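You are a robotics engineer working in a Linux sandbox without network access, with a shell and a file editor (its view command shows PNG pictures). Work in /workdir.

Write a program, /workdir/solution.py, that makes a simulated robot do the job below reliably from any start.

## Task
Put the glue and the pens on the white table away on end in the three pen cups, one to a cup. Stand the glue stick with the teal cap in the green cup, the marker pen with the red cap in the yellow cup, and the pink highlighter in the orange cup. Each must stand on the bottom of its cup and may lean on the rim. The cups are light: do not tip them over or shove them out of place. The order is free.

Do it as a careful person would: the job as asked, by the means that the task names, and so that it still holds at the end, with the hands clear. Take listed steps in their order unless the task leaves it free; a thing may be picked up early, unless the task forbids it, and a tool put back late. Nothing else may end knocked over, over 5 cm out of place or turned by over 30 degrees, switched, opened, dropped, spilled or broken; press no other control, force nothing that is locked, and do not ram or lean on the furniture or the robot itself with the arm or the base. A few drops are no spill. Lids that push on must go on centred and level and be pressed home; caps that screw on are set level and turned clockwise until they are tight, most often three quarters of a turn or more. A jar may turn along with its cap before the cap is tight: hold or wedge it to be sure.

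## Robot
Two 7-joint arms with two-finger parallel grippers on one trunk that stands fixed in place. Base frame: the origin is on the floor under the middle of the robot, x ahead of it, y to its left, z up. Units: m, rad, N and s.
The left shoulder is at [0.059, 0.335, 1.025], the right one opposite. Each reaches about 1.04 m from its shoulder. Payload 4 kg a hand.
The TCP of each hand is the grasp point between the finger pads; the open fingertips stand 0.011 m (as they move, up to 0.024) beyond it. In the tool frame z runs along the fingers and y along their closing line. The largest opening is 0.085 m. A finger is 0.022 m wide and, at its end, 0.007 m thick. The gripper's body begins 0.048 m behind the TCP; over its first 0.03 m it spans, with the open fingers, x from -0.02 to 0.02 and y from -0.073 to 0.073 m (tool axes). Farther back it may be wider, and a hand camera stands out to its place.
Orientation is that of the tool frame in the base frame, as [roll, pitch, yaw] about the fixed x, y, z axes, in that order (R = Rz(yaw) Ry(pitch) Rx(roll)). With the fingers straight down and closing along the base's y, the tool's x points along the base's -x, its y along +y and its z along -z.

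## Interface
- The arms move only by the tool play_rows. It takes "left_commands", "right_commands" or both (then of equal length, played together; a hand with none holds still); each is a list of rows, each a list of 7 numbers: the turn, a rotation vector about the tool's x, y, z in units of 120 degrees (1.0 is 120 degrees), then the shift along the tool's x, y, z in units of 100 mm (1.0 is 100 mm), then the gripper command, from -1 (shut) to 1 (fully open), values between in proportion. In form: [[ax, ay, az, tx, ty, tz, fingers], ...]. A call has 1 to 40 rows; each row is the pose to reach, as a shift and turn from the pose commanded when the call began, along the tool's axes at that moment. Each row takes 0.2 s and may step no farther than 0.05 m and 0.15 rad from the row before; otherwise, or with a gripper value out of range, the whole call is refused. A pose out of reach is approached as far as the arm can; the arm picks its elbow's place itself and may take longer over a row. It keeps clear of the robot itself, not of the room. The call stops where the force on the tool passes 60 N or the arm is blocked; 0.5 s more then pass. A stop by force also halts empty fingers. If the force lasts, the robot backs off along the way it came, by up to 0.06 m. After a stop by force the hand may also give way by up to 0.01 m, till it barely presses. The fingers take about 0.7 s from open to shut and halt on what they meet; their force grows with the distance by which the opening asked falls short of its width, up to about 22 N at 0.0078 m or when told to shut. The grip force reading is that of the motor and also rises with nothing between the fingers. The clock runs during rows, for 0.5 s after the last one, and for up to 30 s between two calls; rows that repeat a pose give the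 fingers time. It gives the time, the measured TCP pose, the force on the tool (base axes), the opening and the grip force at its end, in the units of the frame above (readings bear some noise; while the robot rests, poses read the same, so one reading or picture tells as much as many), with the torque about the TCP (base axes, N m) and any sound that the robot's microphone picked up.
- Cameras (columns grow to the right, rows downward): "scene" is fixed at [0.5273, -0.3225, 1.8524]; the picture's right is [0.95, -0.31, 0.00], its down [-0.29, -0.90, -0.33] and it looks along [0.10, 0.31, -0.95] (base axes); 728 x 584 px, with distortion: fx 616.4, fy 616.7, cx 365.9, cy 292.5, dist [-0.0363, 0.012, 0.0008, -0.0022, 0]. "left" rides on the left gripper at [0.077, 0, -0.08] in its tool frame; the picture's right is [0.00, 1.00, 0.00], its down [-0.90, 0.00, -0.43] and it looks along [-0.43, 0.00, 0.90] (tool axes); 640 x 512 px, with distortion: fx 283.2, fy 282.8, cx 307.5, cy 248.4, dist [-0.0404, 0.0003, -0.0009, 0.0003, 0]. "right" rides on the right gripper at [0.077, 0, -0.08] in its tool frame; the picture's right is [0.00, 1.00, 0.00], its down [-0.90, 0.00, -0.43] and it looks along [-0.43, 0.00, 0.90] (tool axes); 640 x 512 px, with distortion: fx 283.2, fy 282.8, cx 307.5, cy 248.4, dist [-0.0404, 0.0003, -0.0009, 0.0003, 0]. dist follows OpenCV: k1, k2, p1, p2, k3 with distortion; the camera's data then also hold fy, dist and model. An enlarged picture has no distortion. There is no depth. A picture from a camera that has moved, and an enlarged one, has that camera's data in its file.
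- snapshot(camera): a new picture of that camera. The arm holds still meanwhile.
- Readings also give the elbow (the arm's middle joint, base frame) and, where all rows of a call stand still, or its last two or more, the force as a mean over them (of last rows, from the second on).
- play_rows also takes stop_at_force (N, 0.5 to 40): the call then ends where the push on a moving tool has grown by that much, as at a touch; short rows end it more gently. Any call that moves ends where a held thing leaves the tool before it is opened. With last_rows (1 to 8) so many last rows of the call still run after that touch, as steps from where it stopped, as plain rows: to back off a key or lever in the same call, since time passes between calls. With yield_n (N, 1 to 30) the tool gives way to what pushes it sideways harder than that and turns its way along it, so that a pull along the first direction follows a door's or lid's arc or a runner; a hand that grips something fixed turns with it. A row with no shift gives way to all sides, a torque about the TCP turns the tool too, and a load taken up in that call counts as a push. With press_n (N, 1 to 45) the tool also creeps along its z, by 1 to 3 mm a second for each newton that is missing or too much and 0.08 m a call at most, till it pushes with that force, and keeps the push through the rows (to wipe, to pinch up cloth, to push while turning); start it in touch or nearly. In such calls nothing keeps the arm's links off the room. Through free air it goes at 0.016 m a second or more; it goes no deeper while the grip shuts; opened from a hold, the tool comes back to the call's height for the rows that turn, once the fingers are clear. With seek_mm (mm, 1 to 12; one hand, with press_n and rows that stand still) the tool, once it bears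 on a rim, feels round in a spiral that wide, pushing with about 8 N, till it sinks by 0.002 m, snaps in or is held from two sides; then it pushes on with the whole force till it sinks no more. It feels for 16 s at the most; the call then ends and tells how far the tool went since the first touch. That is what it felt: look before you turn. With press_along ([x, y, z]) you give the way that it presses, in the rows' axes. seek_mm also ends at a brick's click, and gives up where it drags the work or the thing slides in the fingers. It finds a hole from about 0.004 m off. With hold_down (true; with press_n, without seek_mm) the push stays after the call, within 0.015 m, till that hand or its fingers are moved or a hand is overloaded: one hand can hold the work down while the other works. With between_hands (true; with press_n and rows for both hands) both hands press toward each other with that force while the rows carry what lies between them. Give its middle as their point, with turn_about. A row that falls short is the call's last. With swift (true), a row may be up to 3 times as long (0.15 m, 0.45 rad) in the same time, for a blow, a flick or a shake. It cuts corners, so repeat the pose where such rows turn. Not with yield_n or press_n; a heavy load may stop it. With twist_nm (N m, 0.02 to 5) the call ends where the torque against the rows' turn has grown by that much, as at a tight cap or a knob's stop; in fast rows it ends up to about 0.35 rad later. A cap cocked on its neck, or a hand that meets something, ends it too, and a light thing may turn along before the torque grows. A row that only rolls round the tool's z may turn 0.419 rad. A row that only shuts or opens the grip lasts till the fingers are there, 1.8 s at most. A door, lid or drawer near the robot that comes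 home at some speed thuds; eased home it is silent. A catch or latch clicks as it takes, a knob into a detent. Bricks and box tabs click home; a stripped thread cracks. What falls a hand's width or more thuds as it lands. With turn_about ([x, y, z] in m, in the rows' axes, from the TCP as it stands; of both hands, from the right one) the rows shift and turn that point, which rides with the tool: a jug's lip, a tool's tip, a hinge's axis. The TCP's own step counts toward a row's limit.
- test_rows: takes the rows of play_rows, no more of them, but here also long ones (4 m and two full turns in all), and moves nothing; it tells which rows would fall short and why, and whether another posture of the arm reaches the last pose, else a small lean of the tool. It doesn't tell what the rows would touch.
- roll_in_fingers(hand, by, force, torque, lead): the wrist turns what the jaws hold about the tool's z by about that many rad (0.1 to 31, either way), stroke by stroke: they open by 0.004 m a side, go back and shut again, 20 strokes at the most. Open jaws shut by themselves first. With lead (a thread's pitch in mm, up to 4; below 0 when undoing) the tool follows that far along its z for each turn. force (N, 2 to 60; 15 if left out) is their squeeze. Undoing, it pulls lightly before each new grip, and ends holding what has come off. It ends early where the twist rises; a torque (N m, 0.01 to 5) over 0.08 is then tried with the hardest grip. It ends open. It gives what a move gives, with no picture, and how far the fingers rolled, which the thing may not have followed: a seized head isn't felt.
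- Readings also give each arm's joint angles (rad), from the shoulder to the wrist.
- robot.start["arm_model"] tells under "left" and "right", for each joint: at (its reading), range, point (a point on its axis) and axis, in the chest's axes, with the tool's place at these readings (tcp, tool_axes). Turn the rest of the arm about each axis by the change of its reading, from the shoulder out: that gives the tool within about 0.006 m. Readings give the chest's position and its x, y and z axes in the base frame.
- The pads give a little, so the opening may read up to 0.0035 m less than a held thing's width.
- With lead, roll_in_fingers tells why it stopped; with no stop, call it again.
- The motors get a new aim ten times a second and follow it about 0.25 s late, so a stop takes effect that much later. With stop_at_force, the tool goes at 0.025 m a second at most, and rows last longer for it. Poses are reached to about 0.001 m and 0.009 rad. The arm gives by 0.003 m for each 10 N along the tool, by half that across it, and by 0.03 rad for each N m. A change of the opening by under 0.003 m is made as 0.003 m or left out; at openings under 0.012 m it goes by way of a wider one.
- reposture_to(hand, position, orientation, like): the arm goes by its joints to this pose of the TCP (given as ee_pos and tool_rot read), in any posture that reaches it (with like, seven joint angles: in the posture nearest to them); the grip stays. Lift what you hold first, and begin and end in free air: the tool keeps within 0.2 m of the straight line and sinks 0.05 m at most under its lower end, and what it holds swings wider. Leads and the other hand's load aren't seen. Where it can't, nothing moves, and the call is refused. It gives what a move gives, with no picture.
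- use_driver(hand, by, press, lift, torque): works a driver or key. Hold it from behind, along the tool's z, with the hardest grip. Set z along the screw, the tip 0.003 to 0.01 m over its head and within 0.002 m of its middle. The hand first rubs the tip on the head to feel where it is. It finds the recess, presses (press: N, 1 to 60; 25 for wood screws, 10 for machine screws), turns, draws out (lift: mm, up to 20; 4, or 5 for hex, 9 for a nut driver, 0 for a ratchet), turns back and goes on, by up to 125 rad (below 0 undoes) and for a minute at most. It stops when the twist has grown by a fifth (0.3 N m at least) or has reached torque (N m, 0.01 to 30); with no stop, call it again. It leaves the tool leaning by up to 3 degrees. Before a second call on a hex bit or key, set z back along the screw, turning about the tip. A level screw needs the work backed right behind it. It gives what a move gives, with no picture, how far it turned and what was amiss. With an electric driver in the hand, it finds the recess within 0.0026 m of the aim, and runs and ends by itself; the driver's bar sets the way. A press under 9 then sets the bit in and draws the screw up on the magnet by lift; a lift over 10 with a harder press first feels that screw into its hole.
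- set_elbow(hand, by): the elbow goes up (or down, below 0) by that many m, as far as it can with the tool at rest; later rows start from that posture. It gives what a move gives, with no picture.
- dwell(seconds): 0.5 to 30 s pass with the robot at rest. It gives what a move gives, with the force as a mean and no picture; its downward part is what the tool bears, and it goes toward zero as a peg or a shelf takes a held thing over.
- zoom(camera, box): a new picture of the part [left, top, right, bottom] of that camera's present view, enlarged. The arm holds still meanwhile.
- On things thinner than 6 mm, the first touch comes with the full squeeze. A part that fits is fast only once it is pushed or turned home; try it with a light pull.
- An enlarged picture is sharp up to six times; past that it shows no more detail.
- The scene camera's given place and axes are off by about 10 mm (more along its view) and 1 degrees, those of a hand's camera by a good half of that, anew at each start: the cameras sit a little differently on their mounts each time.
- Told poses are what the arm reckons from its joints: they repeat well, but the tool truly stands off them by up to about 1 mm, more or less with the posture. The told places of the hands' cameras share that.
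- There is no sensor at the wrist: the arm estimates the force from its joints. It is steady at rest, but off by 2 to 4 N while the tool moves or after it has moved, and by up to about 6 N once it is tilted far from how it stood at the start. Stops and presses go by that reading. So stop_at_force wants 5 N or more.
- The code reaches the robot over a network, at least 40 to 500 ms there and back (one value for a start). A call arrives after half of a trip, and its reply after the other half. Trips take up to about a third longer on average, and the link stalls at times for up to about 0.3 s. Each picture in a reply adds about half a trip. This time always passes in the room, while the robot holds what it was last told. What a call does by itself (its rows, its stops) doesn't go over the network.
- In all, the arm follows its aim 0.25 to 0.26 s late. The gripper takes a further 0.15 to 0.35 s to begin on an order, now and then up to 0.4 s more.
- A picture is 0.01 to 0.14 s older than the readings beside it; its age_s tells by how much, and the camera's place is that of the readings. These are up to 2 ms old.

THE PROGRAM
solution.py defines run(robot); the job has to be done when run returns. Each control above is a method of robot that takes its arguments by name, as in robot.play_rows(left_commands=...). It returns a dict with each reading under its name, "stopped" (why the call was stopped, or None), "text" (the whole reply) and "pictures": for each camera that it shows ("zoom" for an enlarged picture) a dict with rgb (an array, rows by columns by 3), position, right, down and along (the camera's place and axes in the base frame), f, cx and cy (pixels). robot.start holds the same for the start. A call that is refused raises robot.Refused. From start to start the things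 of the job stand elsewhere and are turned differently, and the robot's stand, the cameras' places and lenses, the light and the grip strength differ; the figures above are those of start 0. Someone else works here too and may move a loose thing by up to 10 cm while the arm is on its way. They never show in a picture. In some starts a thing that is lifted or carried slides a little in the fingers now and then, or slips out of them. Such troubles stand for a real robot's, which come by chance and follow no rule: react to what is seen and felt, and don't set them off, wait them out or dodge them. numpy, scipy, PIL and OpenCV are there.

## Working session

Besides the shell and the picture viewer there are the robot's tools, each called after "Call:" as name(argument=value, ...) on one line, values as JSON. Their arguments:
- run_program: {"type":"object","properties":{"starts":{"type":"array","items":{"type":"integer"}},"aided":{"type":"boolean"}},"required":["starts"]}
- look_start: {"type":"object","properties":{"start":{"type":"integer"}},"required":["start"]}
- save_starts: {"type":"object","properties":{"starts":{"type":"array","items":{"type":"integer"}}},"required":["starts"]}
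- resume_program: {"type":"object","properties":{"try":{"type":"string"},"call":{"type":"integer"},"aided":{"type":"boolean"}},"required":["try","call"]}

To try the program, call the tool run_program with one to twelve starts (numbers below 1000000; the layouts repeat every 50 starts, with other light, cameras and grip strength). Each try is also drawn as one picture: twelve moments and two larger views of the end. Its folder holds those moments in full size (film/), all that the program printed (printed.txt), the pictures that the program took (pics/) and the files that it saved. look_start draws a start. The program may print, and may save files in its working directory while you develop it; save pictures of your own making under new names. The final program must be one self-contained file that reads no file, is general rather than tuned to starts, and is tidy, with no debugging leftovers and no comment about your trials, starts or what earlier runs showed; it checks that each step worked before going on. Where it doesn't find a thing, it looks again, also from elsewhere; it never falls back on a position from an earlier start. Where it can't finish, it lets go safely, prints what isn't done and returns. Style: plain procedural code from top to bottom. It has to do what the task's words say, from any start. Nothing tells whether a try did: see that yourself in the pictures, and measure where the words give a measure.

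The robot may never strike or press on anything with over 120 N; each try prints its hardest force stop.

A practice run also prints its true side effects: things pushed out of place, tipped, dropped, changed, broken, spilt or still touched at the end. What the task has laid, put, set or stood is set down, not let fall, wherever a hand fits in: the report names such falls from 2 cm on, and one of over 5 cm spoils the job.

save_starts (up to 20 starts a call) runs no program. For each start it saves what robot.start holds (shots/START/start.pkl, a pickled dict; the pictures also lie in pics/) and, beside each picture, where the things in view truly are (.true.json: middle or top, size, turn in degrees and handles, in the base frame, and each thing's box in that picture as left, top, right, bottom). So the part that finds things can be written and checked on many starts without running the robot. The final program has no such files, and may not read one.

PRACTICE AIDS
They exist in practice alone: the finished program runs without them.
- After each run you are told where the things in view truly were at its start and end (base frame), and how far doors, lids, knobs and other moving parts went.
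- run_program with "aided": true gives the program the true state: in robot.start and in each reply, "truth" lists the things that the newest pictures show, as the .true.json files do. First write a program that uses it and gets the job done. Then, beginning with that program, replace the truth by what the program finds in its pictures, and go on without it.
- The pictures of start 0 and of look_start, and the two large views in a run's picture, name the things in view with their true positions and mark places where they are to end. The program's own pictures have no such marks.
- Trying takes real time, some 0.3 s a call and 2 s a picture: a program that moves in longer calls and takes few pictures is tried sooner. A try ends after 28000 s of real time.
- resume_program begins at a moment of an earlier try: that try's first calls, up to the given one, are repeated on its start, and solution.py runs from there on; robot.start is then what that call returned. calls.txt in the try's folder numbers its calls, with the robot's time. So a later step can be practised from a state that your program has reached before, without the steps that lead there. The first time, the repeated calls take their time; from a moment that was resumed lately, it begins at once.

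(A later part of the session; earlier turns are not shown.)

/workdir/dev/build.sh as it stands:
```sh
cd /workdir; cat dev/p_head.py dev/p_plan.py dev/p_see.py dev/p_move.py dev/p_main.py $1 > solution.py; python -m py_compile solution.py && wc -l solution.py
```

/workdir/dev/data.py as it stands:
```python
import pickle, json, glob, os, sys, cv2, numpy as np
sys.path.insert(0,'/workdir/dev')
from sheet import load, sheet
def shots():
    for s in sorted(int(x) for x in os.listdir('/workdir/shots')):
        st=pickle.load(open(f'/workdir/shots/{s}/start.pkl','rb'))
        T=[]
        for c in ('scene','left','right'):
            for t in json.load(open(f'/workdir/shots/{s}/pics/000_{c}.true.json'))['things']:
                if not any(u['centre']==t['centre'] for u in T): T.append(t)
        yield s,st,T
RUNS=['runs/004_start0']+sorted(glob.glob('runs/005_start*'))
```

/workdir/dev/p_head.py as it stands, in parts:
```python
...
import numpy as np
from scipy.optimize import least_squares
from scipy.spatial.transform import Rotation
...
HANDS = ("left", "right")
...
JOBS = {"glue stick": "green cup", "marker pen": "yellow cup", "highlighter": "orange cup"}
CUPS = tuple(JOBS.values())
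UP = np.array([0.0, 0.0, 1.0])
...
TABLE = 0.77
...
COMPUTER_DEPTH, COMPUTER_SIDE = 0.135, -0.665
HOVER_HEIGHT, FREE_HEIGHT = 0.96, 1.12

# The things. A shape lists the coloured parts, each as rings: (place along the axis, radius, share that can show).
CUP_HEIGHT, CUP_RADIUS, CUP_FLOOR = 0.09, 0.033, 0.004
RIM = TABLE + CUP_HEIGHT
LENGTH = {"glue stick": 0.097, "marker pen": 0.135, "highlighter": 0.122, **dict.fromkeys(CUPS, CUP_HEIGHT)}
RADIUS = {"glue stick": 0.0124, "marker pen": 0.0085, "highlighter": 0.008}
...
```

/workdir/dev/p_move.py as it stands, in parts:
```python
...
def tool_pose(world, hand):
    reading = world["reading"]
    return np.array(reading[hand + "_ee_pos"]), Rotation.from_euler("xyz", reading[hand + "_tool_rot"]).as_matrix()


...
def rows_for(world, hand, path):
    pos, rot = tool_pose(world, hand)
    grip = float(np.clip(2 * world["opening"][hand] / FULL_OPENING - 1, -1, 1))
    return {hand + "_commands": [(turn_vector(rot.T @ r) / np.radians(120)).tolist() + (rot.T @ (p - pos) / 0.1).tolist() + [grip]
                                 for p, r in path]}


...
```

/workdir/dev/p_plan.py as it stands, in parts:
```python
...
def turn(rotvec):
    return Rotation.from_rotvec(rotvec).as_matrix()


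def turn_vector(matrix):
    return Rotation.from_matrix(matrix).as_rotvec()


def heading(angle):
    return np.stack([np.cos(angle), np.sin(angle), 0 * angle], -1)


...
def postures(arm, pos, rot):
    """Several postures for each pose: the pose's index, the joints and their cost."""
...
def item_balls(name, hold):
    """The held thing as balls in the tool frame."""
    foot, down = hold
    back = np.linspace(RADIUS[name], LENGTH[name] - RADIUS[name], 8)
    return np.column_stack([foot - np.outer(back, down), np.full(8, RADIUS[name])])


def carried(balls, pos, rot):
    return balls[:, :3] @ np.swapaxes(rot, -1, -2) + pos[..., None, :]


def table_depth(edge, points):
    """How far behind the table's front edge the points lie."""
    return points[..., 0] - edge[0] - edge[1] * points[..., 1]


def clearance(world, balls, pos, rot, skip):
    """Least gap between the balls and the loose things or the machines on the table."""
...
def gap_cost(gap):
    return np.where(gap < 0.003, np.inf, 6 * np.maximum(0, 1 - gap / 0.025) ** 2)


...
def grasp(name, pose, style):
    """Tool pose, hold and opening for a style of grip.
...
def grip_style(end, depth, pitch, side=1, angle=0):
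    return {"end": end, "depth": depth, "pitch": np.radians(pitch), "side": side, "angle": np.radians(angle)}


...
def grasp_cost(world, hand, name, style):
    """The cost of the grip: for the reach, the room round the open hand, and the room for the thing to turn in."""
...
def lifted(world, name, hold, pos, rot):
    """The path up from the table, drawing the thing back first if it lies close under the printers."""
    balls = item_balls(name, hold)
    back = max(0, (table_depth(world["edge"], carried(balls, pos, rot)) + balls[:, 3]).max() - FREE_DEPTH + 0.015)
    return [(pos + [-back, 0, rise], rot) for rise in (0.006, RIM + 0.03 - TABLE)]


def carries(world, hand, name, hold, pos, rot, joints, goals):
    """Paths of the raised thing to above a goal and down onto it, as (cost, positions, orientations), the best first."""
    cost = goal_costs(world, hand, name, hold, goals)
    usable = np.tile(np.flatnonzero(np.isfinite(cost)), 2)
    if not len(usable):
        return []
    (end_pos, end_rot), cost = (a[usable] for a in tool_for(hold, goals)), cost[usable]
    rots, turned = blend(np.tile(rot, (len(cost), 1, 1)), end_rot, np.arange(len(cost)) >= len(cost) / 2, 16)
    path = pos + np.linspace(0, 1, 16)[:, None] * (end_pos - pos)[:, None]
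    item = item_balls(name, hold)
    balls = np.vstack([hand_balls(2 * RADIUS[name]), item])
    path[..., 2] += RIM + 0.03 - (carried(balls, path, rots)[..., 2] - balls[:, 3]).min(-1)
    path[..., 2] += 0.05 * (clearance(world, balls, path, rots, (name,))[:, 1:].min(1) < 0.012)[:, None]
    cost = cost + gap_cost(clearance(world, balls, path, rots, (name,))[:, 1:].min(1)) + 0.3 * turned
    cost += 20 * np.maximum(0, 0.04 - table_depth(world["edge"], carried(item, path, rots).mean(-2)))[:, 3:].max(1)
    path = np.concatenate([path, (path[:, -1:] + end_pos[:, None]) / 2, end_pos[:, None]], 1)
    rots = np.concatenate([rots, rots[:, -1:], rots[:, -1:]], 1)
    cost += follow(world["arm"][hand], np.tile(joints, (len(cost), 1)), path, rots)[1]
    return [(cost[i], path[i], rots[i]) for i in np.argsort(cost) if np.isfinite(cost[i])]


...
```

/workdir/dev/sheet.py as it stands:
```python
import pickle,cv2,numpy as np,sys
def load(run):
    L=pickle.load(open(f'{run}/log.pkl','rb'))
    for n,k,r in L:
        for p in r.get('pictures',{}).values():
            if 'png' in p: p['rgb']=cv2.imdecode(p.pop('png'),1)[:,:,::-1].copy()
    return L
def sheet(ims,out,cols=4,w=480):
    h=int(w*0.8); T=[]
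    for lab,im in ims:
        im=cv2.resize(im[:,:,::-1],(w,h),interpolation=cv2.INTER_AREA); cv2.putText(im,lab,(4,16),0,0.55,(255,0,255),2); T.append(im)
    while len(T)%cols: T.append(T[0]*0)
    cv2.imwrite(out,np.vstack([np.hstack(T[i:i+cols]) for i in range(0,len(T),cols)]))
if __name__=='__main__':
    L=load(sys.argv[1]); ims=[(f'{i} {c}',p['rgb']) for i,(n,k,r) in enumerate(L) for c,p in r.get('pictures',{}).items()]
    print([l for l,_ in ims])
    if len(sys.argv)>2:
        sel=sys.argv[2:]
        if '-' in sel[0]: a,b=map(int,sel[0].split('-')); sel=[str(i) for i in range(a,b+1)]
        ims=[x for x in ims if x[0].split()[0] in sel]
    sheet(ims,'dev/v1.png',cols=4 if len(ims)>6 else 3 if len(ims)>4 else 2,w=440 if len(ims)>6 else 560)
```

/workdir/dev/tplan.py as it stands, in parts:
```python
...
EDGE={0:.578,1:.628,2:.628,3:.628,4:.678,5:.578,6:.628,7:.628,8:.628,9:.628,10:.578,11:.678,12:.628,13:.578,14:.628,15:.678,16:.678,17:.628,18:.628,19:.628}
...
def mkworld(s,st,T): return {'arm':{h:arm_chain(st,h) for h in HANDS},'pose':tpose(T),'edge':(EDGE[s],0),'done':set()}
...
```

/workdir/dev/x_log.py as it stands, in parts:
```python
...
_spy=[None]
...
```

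```bash
cd /workdir && python dev/slides.py runs/007_* && python dev/trace.py runs/007_start2 24 33 | cut -c1-230;  python dev/trace.py runs/007_start3 53 68 | cut -c1-230
```

```text
runs/007_start0
  24 glue left t82 [ 1.3  0.6 -0.9] [-1.2  0.4  2.4] [-0.7  0.8  2.2] | released after 19s
  46 mark left t126 [-0.   0.1  0.2] [-1.2  1.   0.8] [-2.   0.8 -0.2] | released after 22s
  68 high right t176 | SLIP after 1.6s moved [-0.1 -0.1 10.7] 
  81 high right t204 | SLIP after 1.6s moved [ 0.  -0.1  8.2] 
  94 high right t233 [-0.3  0.3 -0.2] [-1.9  0.2  3.9] [-1.7  0.2  4.5] | released after 22s
runs/007_start16
  24 glue left t92 [ 1.   0.4 -1.1] [-0.1  0.3  0.2] [ 1.2  0.1 -0.4] | released after 22s
  46 mark right t139 [-0.4  1.2 -0.2] [ 0.7 -0.1 -0. ] [ 1.  -0.5 -0.4] | released after 24s
  68 high right t189 [6.  1.4 4.6] [4.3 1.3 5.7] | released after 21s
  99 high right t255 [0.2 0.6 1.3] [0.1 0.  1.1] [0.8 0.7 0.4] | released after 24s
runs/007_start2
  24 glue left t80 [ 1.  -0.5  0.9] | SLIP after 4.3s moved [ 0.   5.9 12.1] thud
  39 mark right t110 [0.2 0.  0.2] [-2.   1.1  1.5] [-1.6  0.7  0.5] | released after 22s
  61 high right t160 [ 0.5  0.5 -0.9] [ 0.1  0.7 -0.4] | released after 18s
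  82 high right t207 [-0.5 -0.4  0.6] [-0.7  0.5  0.2] [ 0.4 -0.1  1.5] | released after 21s
runs/007_start3
  24 glue left t91 [-1.   0.3 -0.7] [-0.4 -0.5 -0.6] [-1.   0.5 -1.1] | released after 20s
  46 mark right t134 | SLIP after 1.8s moved [-0.1 -0.  12. ] 
  60 mark right t157 [ 0.3 -0.   0.5] | SLIP after 10.4s moved [16.  12.5 21.1] thud
  87 high right t226 [ 0.6  0.1 -1.1] [ 0.8 -1.9  1.4] [ 1.  -0.6  1.2] | released after 24s
runs/007_start4
  24 glue left t84 [-0.1  1.4  0.5] [0.  0.7 1.4] [-0.1  0.9  1. ] | released after 19s
  56 high right t146 [-0.2 -0.1 -0.2] [-0.7  0.1 -0.6] [-0.1 -0.2 -0.8] | released after 20s
  78 mark right t192 [ 0.5 -0.7  0.1] [ 0.2 -0.9 -0. ] | released after 22s
  99 mark right t246 [-1.   0.4 -0.5] [-0.2  0.6  0. ] [-0.6  1.3 -0.8] | released after 22s
runs/007_start8
  24 glue left t81 [ 1.2  0.1 -0.1] [1.  0.  0.2] [ 1.2  0.3 -0.7] | released after 18s
  46 mark right t117 | SLIP after 1.6s moved [-0.1  0.1 12. ] thud
  59 mark right t137 [0.2 0.  0. ] [-1.   0.6  0.4] [-0.5  0.2 -0.2] | released after 20s
  81 high right t179 [ 8.5 24.8 10.2] [ 7.2 25.2 11.3] [ 7.5 24.5 10.9] | released after 21s
24 play_r left t80 [ 0.732 -0.018  0.876] w0.0248 g22 F[-3.  1.  0.] 
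25 play_r left t82 [ 0.732 -0.017  0.995] w0.0244 g22 F[-2. -0. -1.] 
26 snapsh left glue[0.738, -0.018, 0.937]/4.0/0 mark[0.706, 0.081, 0.779]/164.0/0 high[0.769, -0.282, 0.778]/-54.0/0
      obs {'high': (array([ 0.769, -0.283]), -54)} ['o', 'y'] {'highlighter'}
      hold [-0.031  0.     0.101] seen (array([-0.033,  0.   ,  0.1  ]), array([-0.385,  0.   ,  0.923]))
27 test_r left
28 play_r left t85 [0.732 0.041 0.996] w0.0000 g18 F[-1.  0. -1.] stopped in row 5 (left hand): the held thing left the tool; the commanded pose is now the measured one
29 play_r left t86 [0.673 0.069 1.119] w0.0848 g0 F[-3.  0. -0.] 
30 repost left t91 [0.5  0.36 1.12] w0.0848 g0 F[-3. -1. -0.] 
31 snapsh scene glue[0.809, 0.042, 0.783]/-55.0/90 mark[0.706, 0.081, 0.779]/164.0/0 high[0.769, -0.282, 0.778]/-54.0/0
      obs {'mark': (array([0.705, 0.079]), 164), 'high': (array([ 0.769, -0.283]), -54), 'glue': (array([0.809, 0.042]), 34)} ['y', 'o', 'g'] 
32 repost right t101 [0.643 0.078 1.12 ] w0.0852 g0 F[-1.  0. -3.] 
33 test_r right
53 test_r right
54 test_r right
55 play_r right t149 [ 0.65  -0.135  0.96 ] w0.0408 g0 F[ 0. -1. -1.] 
56 snapsh right glue[0.713, 0.243, 0.822]/-73.0/0 mark[0.674, -0.092, 0.779]/66.0/0 high[0.718, -0.512, 0.778]/166.0/0
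      obs {'mark': (array([ 0.672, -0.091]), 66)} ['g', 'y'] 
57 play_r right t152 [ 0.65  -0.138  0.823] w0.0408 g0 F[ 0. -1.  1.] 
58 snapsh right glue[0.713, 0.243, 0.822]/-73.0/0 mark[0.674, -0.092, 0.779]/66.0/0 high[0.718, -0.512, 0.778]/166.0/0
      obs {'mark': (array([ 0.672, -0.091]), 65)} ['y'] 
59 play_r right t155 [ 0.652 -0.137  0.798] w0.0408 g0 F[0. 0. 2.] 
60 play_r right t157 [ 0.652 -0.137  0.798] w0.0168 g33 F[0. 0. 2.] 
61 play_r right t159 [ 0.651 -0.137  0.918] w0.0168 g32 F[ 2. -0. -1.] 
62 snapsh right glue[0.713, 0.243, 0.822]/-73.0/0 mark[0.673, -0.092, 0.899]/66.0/0 high[0.718, -0.512, 0.778]/166.0/0
      obs {} ['y'] 
      hold [ 0.085 -0.     0.083] seen (array([ 0.086, -0.   ,  0.081]), array([0.833, 0.   , 0.554]))
63 test_r right
64 test_r right
65 play_r right t168 [ 0.811 -0.012  1.008] w0.0000 g22 F[-1. -2.  2.] stopped in row 31 (right hand): the held thing left the tool; the commanded pose is now the measured one
66 play_r right t170 [ 0.743 -0.012  1.121] w0.0853 g0 F[ 0. -3.  1.] 
67 repost right t175 [ 0.5  -0.36  1.12] w0.0853 g0 F[ 1. -2. -2.] 
68 snapsh scene glue[0.713, 0.243, 0.822]/-73.0/0 mark[0.83, -0.017, 0.841]/-21.0/90 high[0.718, -0.512, 0.778]/166.0/0
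      obs {'high': (array([ 0.718, -0.513]), 166)} ['g', 'y', 'o'] {'marker pen', 'glue stick'}
```

View /workdir/runs/007_start2/film.png

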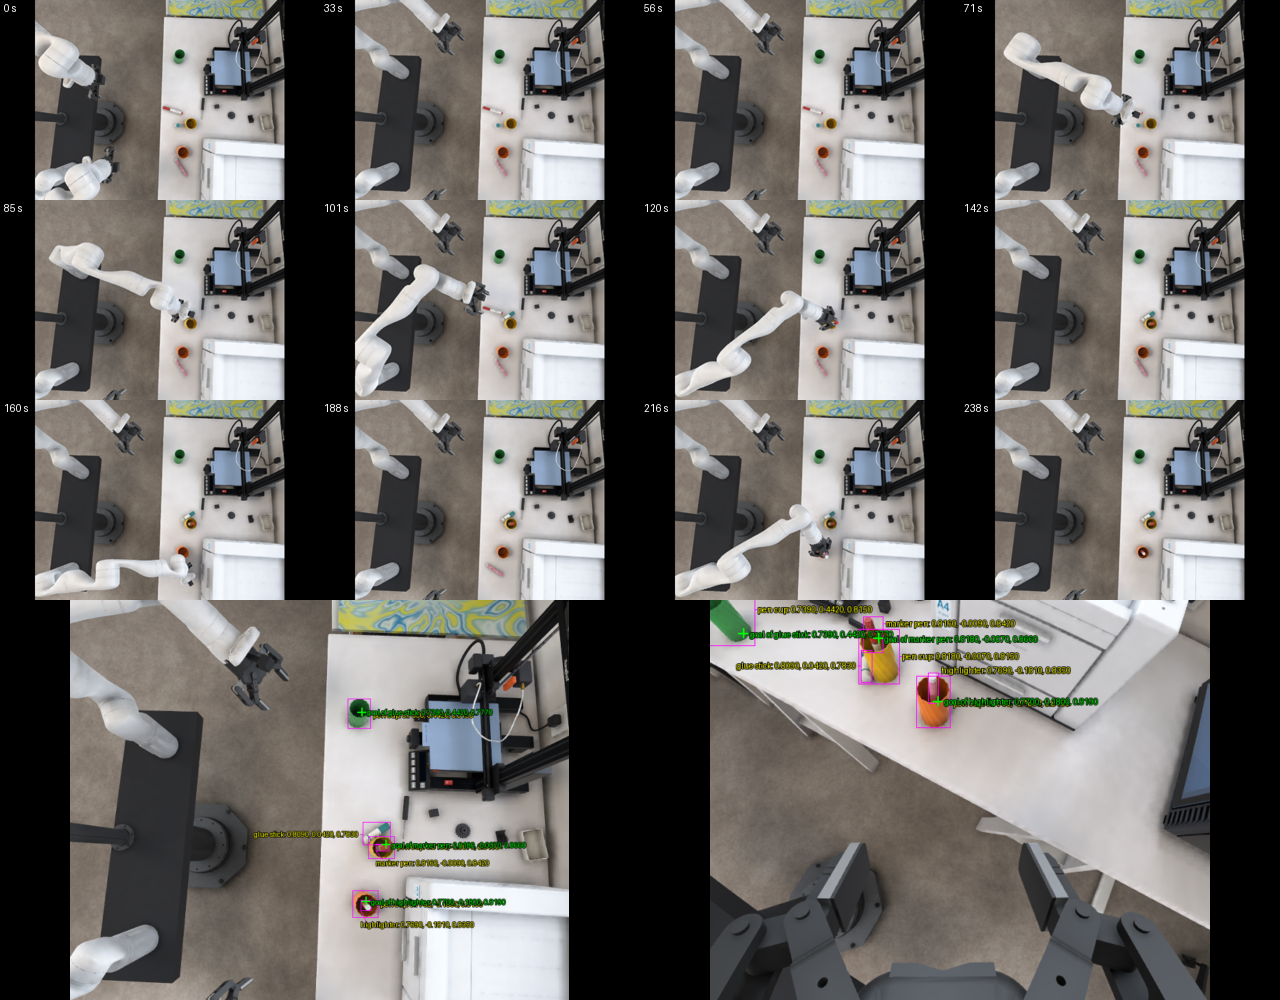

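```bash
cd /workdir && cp -r dev dev_backup_007 && python - <<'E'
s=open('dev/p_plan.py').read()
old=s[s.index("    path[..., 2] += RIM + 0.03 - (carried(balls"):s.index("    cost = cost + gap_cost(clearance(world, balls, path, rots, (name,))[:, 1:].min(1))")]
new='''    path[..., 2] += TABLE - (carried(balls, path, rots)[..., 2] - balls[:, 3]).min(-1)
    gaps = np.array([clearance(world, balls, path + rise * UP, rots, (name,)) for rise in CARRY_RISES])
    tight = gaps[:-1] < np.minimum(0.022, gaps[-1] - 0.002)
    path[..., 2] += maximum_filter1d((tight.T * CARRY_RISES[1:]).max(-1, initial=CARRY_RISES[0]).T, 3)
'''
s=s.replace(old,new)
s=s.replace("for rise in (0.006, RIM + 0.03 - TABLE)]","for rise in (0.006, CARRY_RISES[0])]")
open('dev/p_plan.py','w').write(s)
s=open('dev/p_head.py').read()
s=s.replace("from scipy.optimize","from scipy.ndimage import maximum_filter1d\nfrom scipy.optimize")
s=s.replace("HOVER_HEIGHT, FREE_HEIGHT = 0.96, 1.12\n","HOVER_HEIGHT, FREE_HEIGHT = 0.96, 1.12\nCARRY_RISES = (0.02, 0.05, 0.085, 0.12, 0.17)\n")
open('dev/p_head.py','w').write(s)
E
cat > dev/x_stress.py <<'E'

import random as _random, sys as _sys
_move=move; _drops=[0]; _rnd=_random.Random()
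def move(world, hand, path, step=0.03, **guard):
    if _sys._getframe(1).f_code.co_name=='carry' and len(path)==16 and _drops[0]<_MAXD and world['tried'][-1]['for cup'] and _rnd.random()<0.8:
        _drops[0]+=1
        (pos, rot), poses = tool_pose(world, hand), []
        for p, r in path:
            twist = turn_vector(rot.T @ r)
            count = max(1, int(np.ceil(max(np.linalg.norm(p - pos) / step, np.linalg.norm(twist) / 0.13))))
            poses += [(pos + (p - pos) * k / count, rot @ turn(twist * k / count)) for k in range(1, count + 1)]
            pos, rot = p, r
        poses=poses[:40]; k=_rnd.randrange(len(poses)-3)
        rows=rows_for(world,hand,poses[:k+5])
        for row in rows[hand+'_commands'][k:]: row[6]=-0.1
        world['reading']=dict(world['robot'].play_rows(**rows)); world['reading']['stopped']='left the tool'
        world['opening'][hand]=0.04
        _spy[0].notes.append((len(_spy[0].log)-1,'drop',{'name':world['held'],'pose':poses[min(k+1,len(poses)-1)],'frac':k/len(poses)}))
        return False
    return _move(world,hand,path,step,**guard)
_p0=print
def print(*a):
    if 'slipped' not in ' '.join(a) and (a[0]!='>' or a[3]!='cup' or a[-1]): _p0(*a)
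_MAXD=10
E
cat > dev/drops.py <<'E'
from data import *
np.set_printoptions(precision=3,suppress=True,linewidth=190)
LEN={"glue stick": 0.097, "marker pen": 0.135, "highlighter": 0.122}
D=[]
for run in sys.argv[1:]:
    L=load(run); N=pickle.load(open(run+'/notes.pkl','rb')); print(run)
    edge=[d for j,w,d in N if w=='survey'][0]['edge']; hold=None
    for j,w,d in N:
        if w=='seen_hold': hold=d['hold']
        if w=='drop':
            p,r=d['pose']; c=p+r@(hold[0]-hold[1]*LEN[d['name']]/2); dn=r@hold[1]; low=c[2]-abs(dn[2])*LEN[d['name']]/2-.78
            T=next(x[2]['truth'] for x in L[j:] if x[0]=='snapshot'); t=[t for t in T if t['name']==d['name']]
            s='  %3d %s f%.1f h%4.1f tilt%3.0f dep%4.1f ->'%(j,d['name'][:4],d['frac'],low*100,np.degrees(np.arcsin(min(1,abs(dn[2])))),(c[0]-edge[0])*100)
            if not t: print(s,'UNSEEN'); continue
            e=np.array(t[0]['centre']); cups=[np.linalg.norm(e[:2]-u['centre'][:2]) for u in T if u['name']=='pen cup']
            print(s,'moved %4.1f dep%4.1f z%.3f cup%4.1f'%(np.linalg.norm(e[:2]-c[:2])*100,(e[0]-edge[0])*100,e[2],min(cups)*100), 'CUP TILT' if any(u['tilt']>3 for u in T if u['name']=='pen cup') else '')
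E
cat dev/x_log.py dev/x_stress.py > dev/x_tmp.py; sh dev/build.sh dev/x_tmp.py; cat dev/tplan.py; cat dev/tmc.py; cat dev/t6.py | head -20
```

```text
955 solution.py
from t6 import *
np.set_printoptions(precision=2,suppress=True,linewidth=170)
EDGE={0:.578,1:.628,2:.628,3:.628,4:.678,5:.578,6:.628,7:.628,8:.628,9:.628,10:.578,11:.678,12:.628,13:.578,14:.628,15:.678,16:.678,17:.628,18:.628,19:.628}
def desc(p): s=p['style']; return '%s cost %.1f end %d depth %.3f pitch %.0f side %d ang %.0f ways %d'%(p['hand'],p['cost'],s['end'],s['depth'],np.degrees(s['pitch']),s['side'],np.degrees(s['angle']),len(p['ways']))
def after(world,p):
    name=p['name']; hold=grasp(name,world['pose'][name],p['style'])[2]; _,P,R=p['ways'][0]
    d=R[-1]@hold[1]; c=P[-1]+R[-1]@hold[0]-d*LENGTH[name]/2
    return {**world,'pose':{**world['pose'],name:(c,UP if abs(d[2])>.5 else d*p['style']['end'])}}
def mkworld(s,st,T): return {'arm':{h:arm_chain(st,h) for h in HANDS},'pose':tpose(T),'edge':(EDGE[s],0),'done':set()}
if __name__=='__main__':
  for s,st,T in shots():
    if s not in EDGE: continue
    world=mkworld(s,st,T)
    for n in JOBS:
        t=time.time(); P=plans_for(world,n,True)
        print(s,n[:4],len(P),'%.1fs'%(time.time()-t),desc(P[0]) if P else 'NONE')
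        if not P or P[0]['cost']>14:
            t=time.time(); P=plans_for(world,n,False); print('     relay',len(P),'%.1fs'%(time.time()-t),desc(P[0]) if P else 'NONE',world['pose'][n])
            if P: w=after(world,P[0]); Q=plans_for(w,n,True); print('     then',w['pose'][n],desc(Q[0]) if Q else 'NONE')
from tplan import *
rng=np.random.default_rng(int(sys.argv[1])); R={}
ST=[x for x in shots() if x[0] in EDGE]
for it in range(int(sys.argv[2])):
    s,st,T=ST[rng.integers(len(ST))]; w=mkworld(s,st,T); n=list(JOBS)[it%3]
    for m in list(JOBS)[:it%3]: w['done'].add(m); del w['pose'][m]
    while True:
        t=rng.random(); c=w['pose'][n][0]*t+(1-t)*w['pose'][JOBS[n]][0]+rng.normal(size=3)*.05
        pose=resting(n,True,np.array([c[0],c[1],rng.random()*6.3])); d=table_depth(w['edge'],pose[0])
        balls=item_balls(n,(pose[0]+pose[1]*LENGTH[n]/2,pose[1]))
        if d>.01 and clearance(w,balls,np.zeros(3),np.eye(3),(n,))>0: break
    w['pose'][n]=pose; gap=clearance(w,balls,np.zeros(3),np.eye(3),(n,))
    P=plans_for(w,n,True); res='direct'
    if not P or P[0]['cost']>12:
        Q=plans_for(w,n,False)
        if Q: 
            res='relay' if plans_for(after(w,Q[0]),n,True) else 'relay-bad'
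        else: res='costly' if P else 'none'
        if res not in('relay',): print(s,n,res,pose,'depth %.3f gap %.3f'%(d,gap),{c:w['pose'][c][0][:2] for c in CUPS if np.linalg.norm(w['pose'][c][0]-pose[0])<.15},flush=True)
    R[n,res]=R.get((n,res),0)+1
print(sorted(R.items()))
from data import *
import time
exec(''.join(open(f'dev/{f}.py').read() for f in ('p_head','p_plan','p_see')))
np.set_printoptions(precision=1,suppress=True,linewidth=170)
def tpose(T):
    pose={}; cups=sorted([t for t in T if t['name']=='pen cup'],key=lambda t:-t['centre'][1])
    for c,t in zip(CUPS,cups): pose[c]=(np.array(t['centre']),UP)
    for t in T:
        if t['name'] in JOBS: pose[t['name']]=(np.array(t['centre']),UP if t['name']=='glue stick' else heading(np.radians(t['yaw'])))
    return pose
if __name__=='__main__':
  for s,st,T in shots():
    tp=tpose(T)
    for c in ('scene','left','right'):
        t=time.time(); v=develop(c,st['pictures'][c]); out=[]
        for n in COLOUR:
            p=locate(v,n,(0.6,0))
            out.append('%-22s'%('-' if p is None else '%s %s'%(1000*(p[0]-tp[n][0])[:2], '' if n in CUPS else '%.0f'%np.degrees(np.arccos(np.clip(p[1]@tp[n][1],-1,1))))))
        print('%2d %-5s %.1fs'%(s,c,time.time()-t),*out)
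```

Call:
run_program(starts=[5,11,9,12], aided=true)

```text
start 5: the program ran to its end; ended at 491 s after 205 calls; force stops 0; side effects: none; picture: runs/008_start5/film.png
truly, at the start (base frame, m): glue stick middle [0.806, 0.262, 0.818], turned -14.0 degrees; pen cup middle [0.699, 0.445, 0.815], turned 107.0 degrees; marker pen middle [0.618, 0.036, 0.779], turned -103.0 degrees; pen cup middle [0.764, -0.014, 0.815], turned 74.0 degrees; highlighter middle [0.629, -0.157, 0.778], turned 124.0 degrees; pen cup middle [0.725, -0.141, 0.815], turned 69.0 degrees
truly, at the end (base frame, m): glue stick middle [0.684, 0.456, 0.822], turned 52.0 degrees; pen cup middle [0.697, 0.463, 0.815], turned 91.0 degrees; marker pen middle [0.764, -0.013, 0.842], turned 27.0 degrees; pen cup middle [0.764, -0.014, 0.815], turned 74.0 degrees; highlighter middle [0.73, -0.146, 0.835], turned 134.0 degrees; pen cup middle [0.731, -0.147, 0.815], turned 72.0 degrees; laser printer toner door middle [0.856, -0.296, 0.905], turned to -0.0 degrees (shut 0.0, open 88.0); laser printer test page button middle [0.909, -0.465, 1.035], slid to -0.0 (shut 0.0, open 0.003)
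truly, parts that move: laser printer toner door turns from 0 (shut) to 88 (open) degrees: -0 at the start, -0 to -0 on the way, -0 at the end; second filament printer home button slides from 0 (shut) to 3 (open) mm: -0 at the start, -0 to -0 on the way, -0 at the end; second filament printer heat button slides from 0 (shut) to 3 (open) mm: -0 at the start, -0 to -0 on the way, -0 at the end; second filament printer feed button slides from 0 (shut) to 3 (open) mm: -0 at the start, -0 to -0 on the way, -0 at the end; second filament printer print button slides from 0 (shut) to 3 (open) mm: -0 at the start, -0 to -0 on the way, -0 at the end; second filament printer stop button slides from 0 (shut) to 3 (open) mm: -0 at the start, -0 to -0 on the way, -0 at the end; second filament printer first levelling wheel turns from -90 (shut) to 90 (open) degrees: 0 at the start, 0 to 0 on the way, 0 at the end; second filament printer second levelling wheel turns from -90 (shut) to 90 (open) degrees: 0 at the start, 0 to 0 on the way, 0 at the end
95   [falls short]
96   [falls short]
127 > glue left RELAY 12.1 e1 p20 s1 a0 
205 The glue stick stands in the green cup.
205 The marker pen stands in the yellow cup.
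205 The highlighter stands in the orange cup.

start 11: the program ran to its end; ended at 574 s after 194 calls; force stops 0; side effects: glue stick on the floor; glue stick was dropped, not set down; picture: runs/008_start11/film.png
truly, at the start (base frame, m): glue stick middle [0.782, 0.146, 0.818], turned -3.0 degrees; pen cup middle [0.733, 0.51, 0.815], turned -69.0 degrees; marker pen middle [0.751, -0.03, 0.779], turned 122.0 degrees; pen cup middle [0.882, 0.005, 0.815], turned -88.0 degrees; highlighter middle [0.837, -0.446, 0.778], turned -74.0 degrees; pen cup middle [0.831, -0.199, 0.815], turned 108.0 degrees
truly, at the end (base frame, m): glue stick middle [0.511, 0.379, 0.013], turned -73.0 degrees; pen cup middle [0.733, 0.51, 0.815], turned -69.0 degrees; marker pen middle [0.879, 0.002, 0.842], turned 24.0 degrees; pen cup middle [0.882, 0.005, 0.815], turned -88.0 degrees; highlighter middle [0.828, -0.205, 0.835], turned 50.0 degrees; pen cup middle [0.831, -0.199, 0.815], turned 108.0 degrees
truly, parts that move: second filament printer home button slides from 0 (shut) to 3 (open) mm: -0 at the start, -0 to -0 on the way, -0 at the end; second filament printer heat button slides from 0 (shut) to 3 (open) mm: -0 at the start, -0 to -0 on the way, -0 at the end; second filament printer feed button slides from 0 (shut) to 3 (open) mm: -0 at the start, -0 to -0 on the way, -0 at the end; second filament printer print button slides from 0 (shut) to 3 (open) mm: -0 at the start, -0 to -0 on the way, -0 at the end; second filament printer stop button slides from 0 (shut) to 3 (open) mm: -0 at the start, -0 to -0 on the way, -0 at the end; second filament printer file button slides from 0 (shut) to 3 (open) mm: -0 at the start, -0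 to -0 on the way, -0 at the end; laser printer toner door turns from 0 (shut) to 88 (open) degrees: -0 at the start, -0 to -0 on the way, -0 at the end; laser printer test page button slides from 0 (shut) to 3 (open) mm: -0 at the start, -0 to -0 on the way, -0 at the end
59   [falls short]
64 The marker pen needs another grip than planned.
96   [falls short]
97   [falls short]
107   [falls short]
108   [falls short]
194 The glue stick has NOT been put into the green cup.
194 The marker pen stands in the yellow cup.
194 The highlighter stands in the orange cup.

start 9: the program ran to its end; ended at 452 s after 154 calls; force stops 0; side effects: none; picture: runs/008_start9/film.png
truly, at the start (base frame, m): glue stick middle [0.707, 0.079, 0.818], turned 172.0 degrees; pen cup middle [0.796, 0.528, 0.815], turned -154.0 degrees; marker pen middle [0.681, 0.007, 0.779], turned 158.0 degrees; pen cup middle [0.82, -0.01, 0.815], turned 3.0 degrees; highlighter middle [0.814, -0.293, 0.778], turned -55.0 degrees; pen cup middle [0.672, -0.218, 0.815], turned -148.0 degrees
truly, at the end (base frame, m): glue stick middle [0.793, 0.521, 0.822], turned 159.0 degrees; pen cup middle [0.796, 0.528, 0.815], turned -154.0 degrees; marker pen middle [0.819, -0.012, 0.842], turned -36.0 degrees; pen cup middle [0.82, -0.01, 0.815], turned 3.0 degrees; highlighter middle [0.672, -0.215, 0.835], turned -154.0 degrees; pen cup middle [0.672, -0.218, 0.815], turned -148.0 degrees
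truly, parts that move: second filament printer home button slides from 0 (shut) to 3 (open) mm: -0 at the start, -0 to -0 on the way, -0 at the end; second filament printer heat button slides from 0 (shut) to 3 (open) mm: -0 at the start, -0 to -0 on the way, -0 at the end; second filament printer feed button slides from 0 (shut) to 3 (open) mm: -0 at the start, -0 to -0 on the way, -0 at the end; second filament printer print button slides from 0 (shut) to 3 (open) mm: -0 at the start, -0 to -0 on the way, -0 at the end; second filament printer stop button slides from 0 (shut) to 3 (open) mm: -0 at the start, -0 to -0 on the way, -0 at the end; second filament printer first levelling wheel turns from -90 (shut) to 90 (open) degrees: 0 at the start, 0 to 0 on the way, 0 at the end; second filament printer file button slides from 0 (shut) to 3 (open) mm: -0 at the start, -0 to -0 on the way, -0 at the end; second filament printer second levelling wheel turns from -90 (shut) to 90 (open) degrees: 0 at the start, 0 to 0 on the way, 0 at the end
82   [falls short]
92   [falls short]
110 The highlighter is not where it was.
131   [reposture_to refused]
131 > high right cup 1.1 e1 p45 s1 a0 NOT READY
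154 The glue stick stands in the green cup.
154 The marker pen stands in the yellow cup.
154 The highlighter stands in the orange cup.

start 12: the program ran to its end; ended at 1404 s after 457 calls; force stops 0; side effects: glue stick on the floor; picture: runs/008_start12/film.png
truly, at the start (base frame, m): glue stick middle [0.641, 0.173, 0.818], turned 81.0 degrees; pen cup middle [0.7, 0.368, 0.815], turned -106.0 degrees; marker pen middle [0.674, -0.016, 0.779], turned -79.0 degrees; pen cup middle [0.821, 0.022, 0.815], turned 3.0 degrees; highlighter middle [0.834, -0.337, 0.778], turned 115.0 degrees; pen cup middle [0.68, -0.31, 0.815], turned 109.0 degrees
truly, at the end (base frame, m): glue stick middle [0.215, 0.234, 0.013], turned -79.0 degrees; pen cup middle [0.681, 0.445, 0.815], turned -104.0 degrees; marker pen middle [0.808, -0.033, 0.779], turned -50.0 degrees; pen cup middle [0.821, 0.022, 0.815], turned 3.0 degrees; highlighter middle [0.681, -0.312, 0.835], turned 107.0 degrees; pen cup middle [0.678, -0.312, 0.815], turned 111.0 degrees
truly, parts that move: second filament printer home button slides from 0 (shut) to 3 (open) mm: -0 at the start, -0 to -0 on the way, -0 at the end; second filament printer heat button slides from 0 (shut) to 3 (open) mm: -0 at the start, -0 to -0 on the way, -0 at the end; second filament printer feed button slides from 0 (shut) to 3 (open) mm: -0 at the start, -0 to -0 on the way, -0 at the end; second filament printer print button slides from 0 (shut) to 3 (open) mm: -0 at the start, -0 to -0 on the way, -0 at the end; second filament printer stop button slides from 0 (shut) to 3 (open) mm: -0 at the start, -0 to -0 on the way, -0 at the end; second filament printer first levelling wheel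 turns from -90 (shut) to 90 (open) degrees: 0 at the start, 0 to 0 on the way, 0 at the end; second filament printer second levelling wheel turns from -90 (shut) to 90 (open) degrees: 0 at the start, 0 to 0 on the way, 0 at the end; second filament printer file button slides from 0 (shut) to 3 (open) mm: -0 at the start, -0 to -0 on the way, -0 at the end
337   [play_rows stopped: stopped in row 1 (left hand): the held thing left the tool; the comman]
457 The glue stick has NOT been put into the green cup.
457 The marker pen has NOT been put into the yellow cup.
457 The highlighter stands in the orange cup.
```

```bash
cd /workdir; python dev/drops.py runs/008_*; python dev/slides.py runs/008_start12 | cut -c1-150
```

```text
runs/008_start11
   28 glue f0.8 h11.0 tilt 90 dep 6.8 -> moved 24.1 dep-15.9 z0.013 cup25.8 
runs/008_start12
   28 glue f0.6 h11.0 tilt 90 dep 5.3 -> moved  0.1 dep 5.3 z0.818 cup 6.8 
   46 glue f0.2 h 4.0 tilt 90 dep 7.1 -> moved 50.4 dep-41.3 z0.013 cup51.2 
   87 mark f0.6 h 9.4 tilt 50 dep13.7 -> moved  6.7 dep18.0 z0.779 cup 5.7 
  128 high f0.4 h 5.9 tilt 50 dep12.2 -> moved  6.7 dep 9.2 z0.778 cup 5.7 
  169 high f0.0 h 6.8 tilt  0 dep 9.2 -> moved  0.2 dep 9.1 z0.778 cup 5.7 
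  211 high f0.0 h 6.7 tilt  0 dep 9.0 -> moved  1.2 dep10.1 z0.778 cup 6.8 
  253 high f0.2 h 8.2 tilt  6 dep10.4 -> moved  0.8 dep 9.7 z0.778 cup 6.0 
  295 high f0.4 h11.6 tilt 18 dep 9.6 -> moved  7.2 dep10.1 z0.778 cup11.8 
  379 high f0.4 h11.4 tilt 32 dep 8.3 -> moved  9.4 dep 5.2 z0.778 cup14.5 
runs/008_start5
   28 glue f0.6 h 8.7 tilt 90 dep16.0 -> moved  5.6 dep18.8 z0.783 cup13.8 
   65 high f0.0 h 1.7 tilt  5 dep 5.8 -> moved  1.0 dep 4.9 z0.779 cup 9.9 
   81 high f0.7 h11.1 tilt 65 dep12.4 -> moved  6.3 dep 7.4 z0.778 cup 8.0 
   98 high f0.5 h11.2 tilt 44 dep11.6 -> moved  4.2 dep 9.9 z0.778 cup 5.5 
  159 glue f0.4 h 4.3 tilt 46 dep12.8 -> moved  9.9 dep 2.9 z0.783 cup16.0 
  176 glue f0.5 h11.3 tilt 48 dep 7.3 -> moved  8.1 dep11.4 z0.783 cup12.4 
runs/008_start9
   28 glue f0.1 h 1.0 tilt 90 dep 9.0 -> moved  1.5 dep 9.1 z0.818 cup16.9 
   44 glue f0.4 h 1.0 tilt 90 dep13.7 -> moved  1.8 dep13.5 z0.818 cup17.8 
   60 glue f0.8 h11.0 tilt 90 dep16.1 -> moved  1.4 dep16.5 z0.822 cup 0.8 
  126 high f0.5 h 6.0 tilt 46 dep11.4 -> moved  7.1 dep 7.6 z0.778 cup 6.0 
runs/008_start12
  24 glue left t84 [ 0.5 -0.7 -0.1] | released after 6s
  39 glue left t115 [-0.2  0.2 -0.4] [-0.2 -0.3 -0.2] | released after 9s
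  83 mark right t244 [-0.   0.3 -0. ] | released after 7s
  124 high right t375 [ 0.7 -0.1 -0.5] | released after 5s
  165 high right t506 [ 0.7 -0.1 -0.4] | released after 3s
  207 high right t639 [-0.2  0.2 -0.3] | released after 3s
  249 high left t765 [ 1.1 -0.3 -0.3] | released after 4s
  291 high right t892 [ 0.3 -0.2 -0.3] | released after 6s
  333 high left t1018 | released after 1s
  375 high right t1145 [ 0.1  0.1 -0.3] | released after 5s
  417 high left t1274 [ 0.4 -0.1  0.1] [-0.5 -1.  -0.3] [ 0.  -0.9 -0.7] | released after 20s
```

View /workdir/runs/008_start12/film.png

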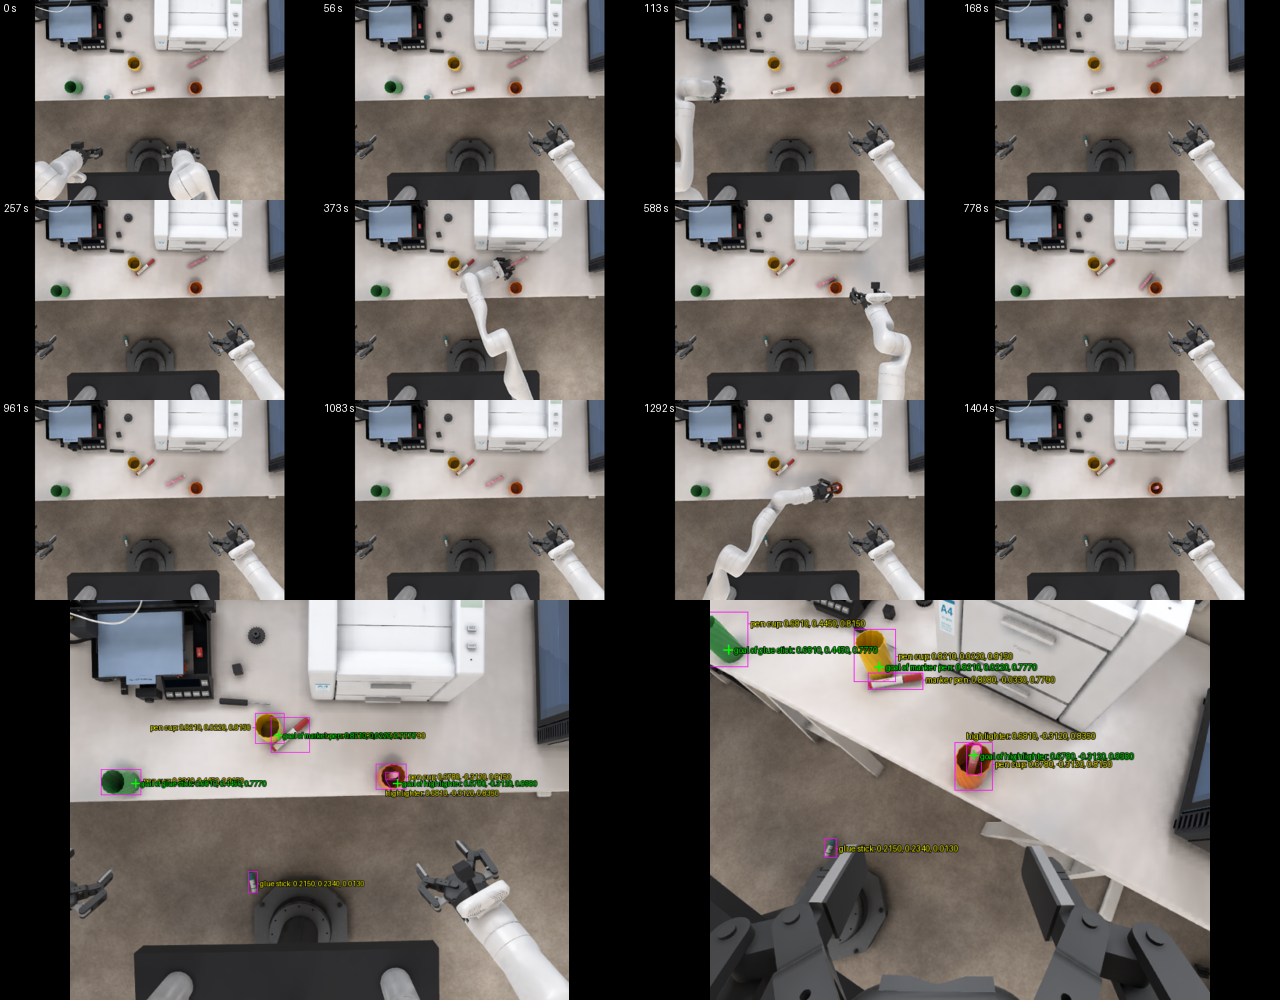

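```bash
cd /workdir && python - <<'E'
import sys; sys.path.insert(0,'dev')
from data import *
for run in ['runs/008_start12','runs/008_start5']:
  L=load(run); last=None; print(run)
  for i,(n,k,r) in enumerate(L):
    if n=='snapshot':
        c=[t['centre'][:2] for t in r['truth'] if t['name']=='pen cup' and t['centre'][1]>.25]
        if c and c!=last: print(i,c); last=c
E
python dev/trace.py runs/008_start12 24 48 | cut -c1-200 | grep -v 'obs\|hold'
```

```text
runs/008_start12
4 [[0.7, 0.368]]
37 [[0.686, 0.427]]
41 [[0.681, 0.445]]
runs/008_start5
4 [[0.699, 0.445]]
31 [[0.695, 0.449]]
163 [[0.698, 0.463]]
204 [[0.697, 0.463]]
24 play_r left t84 [0.641 0.174 0.873] w0.0248 g27 F[-0. -1.  1.] 
25 play_r left t85 [0.64  0.175 0.893] w0.0244 g27 F[ 0. -1. -1.] 
26 snapsh left glue[0.641, 0.174, 0.838]/81.0/1 mark[0.674, -0.016, 0.779]/-79.0/0 high[0.834, -0.337, 0.778]/115.0/0
27 test_r left
28 play_r left t90 [0.693 0.342 0.994] w0.0384 g0 F[ 0. -1.  1.] 
29 play_r left t92 [0.606 0.341 1.12 ] w0.0848 g0 F[ 0. -0.  0.] 
30 repost left t95 [0.5  0.36 1.12] w0.0848 g0 F[0. 0. 1.] 
31 snapsh scene glue[0.681, 0.303, 0.818]/91.0/0 mark[0.674, -0.016, 0.779]/-79.0/0 high[0.834, -0.337, 0.778]/115.0/0
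32 repost left t107 [0.604 0.307 1.12 ] w0.0848 g0 F[ 1. -1.  1.] 
33 test_r left
34 play_r left t109 [0.681 0.303 0.961] w0.0600 g0 F[ 0. -2.  1.] 
35 snapsh left glue[0.681, 0.303, 0.818]/91.0/0 mark[0.674, -0.016, 0.779]/-79.0/0 high[0.834, -0.337, 0.778]/115.0/0
36 play_r left t111 [0.681 0.303 0.897] w0.0600 g0 F[ 1. -1.  1.] 
37 snapsh left glue[0.681, 0.303, 0.818]/91.0/0 mark[0.674, -0.016, 0.779]/-79.0/0 high[0.834, -0.337, 0.778]/115.0/0
38 play_r left t113 [0.681 0.303 0.874] w0.0600 g0 F[ 0. -1.  2.] 
39 play_r left t115 [0.681 0.303 0.874] w0.0248 g27 F[-0. -1.  2.] 
40 play_r left t116 [0.681 0.303 0.894] w0.0248 g27 F[-0. -1. -0.] 
41 snapsh left glue[0.681, 0.303, 0.838]/91.0/0 mark[0.674, -0.016, 0.779]/-79.0/0 high[0.834, -0.337, 0.778]/115.0/0
42 test_r left
43 play_r left t121 [0.7   0.369 0.994] w0.0248 g26 F[ 0. -1. -0.] 
44 snapsh left glue[0.7, 0.369, 0.938]/89.0/0 mark[0.674, -0.016, 0.779]/-79.0/0 high[0.834, -0.337, 0.778]/115.0/0
45 test_r left
46 play_r left t124 [0.698 0.38  0.994] w0.0388 g0 F[-1. -1.  0.] 
47 play_r left t126 [0.603 0.372 1.12 ] w0.0852 g0 F[-0. -2.  2.] 
48 repost left t134 [0.5   0.36  1.121] w0.0852 g0 F[-0.  0.  2.] 
```

```bash
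cd /workdir && cat > dev/tnear.py <<'E'
from tplan import *
import t6, itertools
def cases(N,seed=0):
    rng=np.random.default_rng(seed); ST=[x for x in shots() if x[0] in EDGE]; out=[]
    while len(out)<N:
        s,st,T=ST[rng.integers(len(ST))]; w=mkworld(s,st,T); k=len(out)%3; n=list(JOBS)[k]
        for m in list(JOBS)[:k]: w['done'].add(m); del w['pose'][m]
        near=[c for c in CUPS if c==JOBS[n] or min(w['pose'][n][0][1],w['pose'][JOBS[n]][0][1])-.08<w['pose'][c][0][1]<max(w['pose'][n][0][1],w['pose'][JOBS[n]][0][1])+.08]
        cup=w['pose'][near[rng.integers(len(near))]][0]; a=rng.random()*6.283
        ax=heading(a+np.pi/2)*rng.choice([-1,1]); c=cup+heading(a)*(CUP_RADIUS+RADIUS[n]+rng.uniform(.0,.004))+ax*rng.uniform(-.5,.5)*LENGTH[n]
        pose=(np.append(c[:2],TABLE+RADIUS[n]),ax); balls=item_balls(n,(pose[0]+ax*LENGTH[n]/2,ax))
        if .02<table_depth(w['edge'],pose[0])<.22 and clearance(w,balls,np.zeros(3),np.eye(3),(n,))>-.001:
            w['pose'][n]=pose; out.append((s,n,w))
    return out
def feasible(w,n,styles):
    for hand in HANDS:
        picks=[(c,)+grasp(n,w['pose'][n],st)[:2] for st in styles for c in [grasp_cost(w,hand,n,st)] if np.isfinite(c)]
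        picks=sorted(picks,key=lambda p:p[0])[:20]
        if picks and np.isfinite(postures(w['arm'][hand],np.array([p[1] for p in picks]),np.array([p[2] for p in picks]))[2]).any(): return True
    return False
if __name__=='__main__':
    C=cases(90); g0=t6.grasp
    def setup(extra):
        def g(name,pose,style):
            r=g0(name,pose,style); return r[:3]+(r[3]-0.024+extra,)
        t6.grasp=g
    def S(n,depths,pitches=(0,20,35,50),sides=(1,)): return [grip_style(e,d,p,sd,k) for e in (1,-1) for d in depths for p in pitches for sd in sides for k in range(-48,49,12)]
    base=lambda n:[s*LENGTH[n] for s in (.2,.4,.6,.8)]
    for label,extra,f in [('now',.024,lambda n:S(n,base(n))),('narrow12',.012,lambda n:S(n,base(n))),('ends',.024,lambda n:S(n,[.012,LENGTH[n],LENGTH[n]+.01])),('ends+narrow',.012,lambda n:S(n,[.012,LENGTH[n],LENGTH[n]+.01])),('side-1',.012,lambda n:S(n,base(n)+[.012,LENGTH[n]],sides=(-1,))),('narrow6',.006,lambda n:S(n,base(n)+[.01,LENGTH[n],LENGTH[n]+.01],sides=(1,-1)))]:
        setup(extra); t=time.time(); C=[c for c in C if not feasible(c[2],c[1],f(c[1]))]; print(label,len(C),[sum(c[1]==n for c in C) for n in JOBS],'%.0fs'%(time.time()-t),flush=True)
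    for s,n,w in C:
        p=w['pose'][n]; cup=min(CUPS,key=lambda c:np.linalg.norm(w['pose'][c][0]-p[0])); d=w['pose'][cup][0]-p[0]
        print(s,n,'depth %.3f y %.2f hd %.0f'%(table_depth(w['edge'],p[0]),p[0][1],np.degrees(np.arctan2(p[1][1],p[1][0]))%180),cup,d[:2]*100,'along %.0f'%(1000*abs(d@p[1])))
E
python dev/tnear.py
```

```text
now 32 [13, 12, 7] 8s
narrow12 27 [11, 11, 5] 2s
ends 14 [7, 3, 4] 1s
ends+narrow 14 [7, 3, 4] 1s
side-1 14 [7, 3, 4] 1s
narrow6 13 [7, 3, 3] 3s
11 highlighter depth 0.219 y -0.19 hd 50 orange cup [-6.58 -1.15] along 51
4 glue stick depth 0.101 y 0.49 hd 161 green cup [-3.37 -3.9 ] along 20
17 glue stick depth 0.120 y 0.17 hd 174 green cup [-2.8  -4.63] along 23
16 highlighter depth 0.084 y -0.15 hd 65 orange cup [ 2.67 -4.5 ] along 29
6 glue stick depth 0.163 y 0.42 hd 156 green cup [-3.48 -3.77] along 16
14 glue stick depth 0.123 y 0.47 hd 14 green cup [-4.02  3.9 ] along 29
13 marker pen depth 0.128 y -0.16 hd 31 yellow cup [3.56 7.08] along 67
19 glue stick depth 0.177 y 0.35 hd 1 green cup [-3.63  4.65] along 35
5 highlighter depth 0.180 y -0.12 hd 124 orange cup [-3.27 -2.54] along 3
2 marker pen depth 0.198 y -0.07 hd 54 yellow cup [-0.92  6.  ] along 43
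9 glue stick depth 0.219 y 0.49 hd 96 green cup [-5.1   4.07] along 46
18 marker pen depth 0.144 y 0.18 hd 26 yellow cup [-5.83  1.98] along 44
16 glue stick depth 0.200 y 0.33 hd 59 green cup [-5.19  0.34] along 24
```

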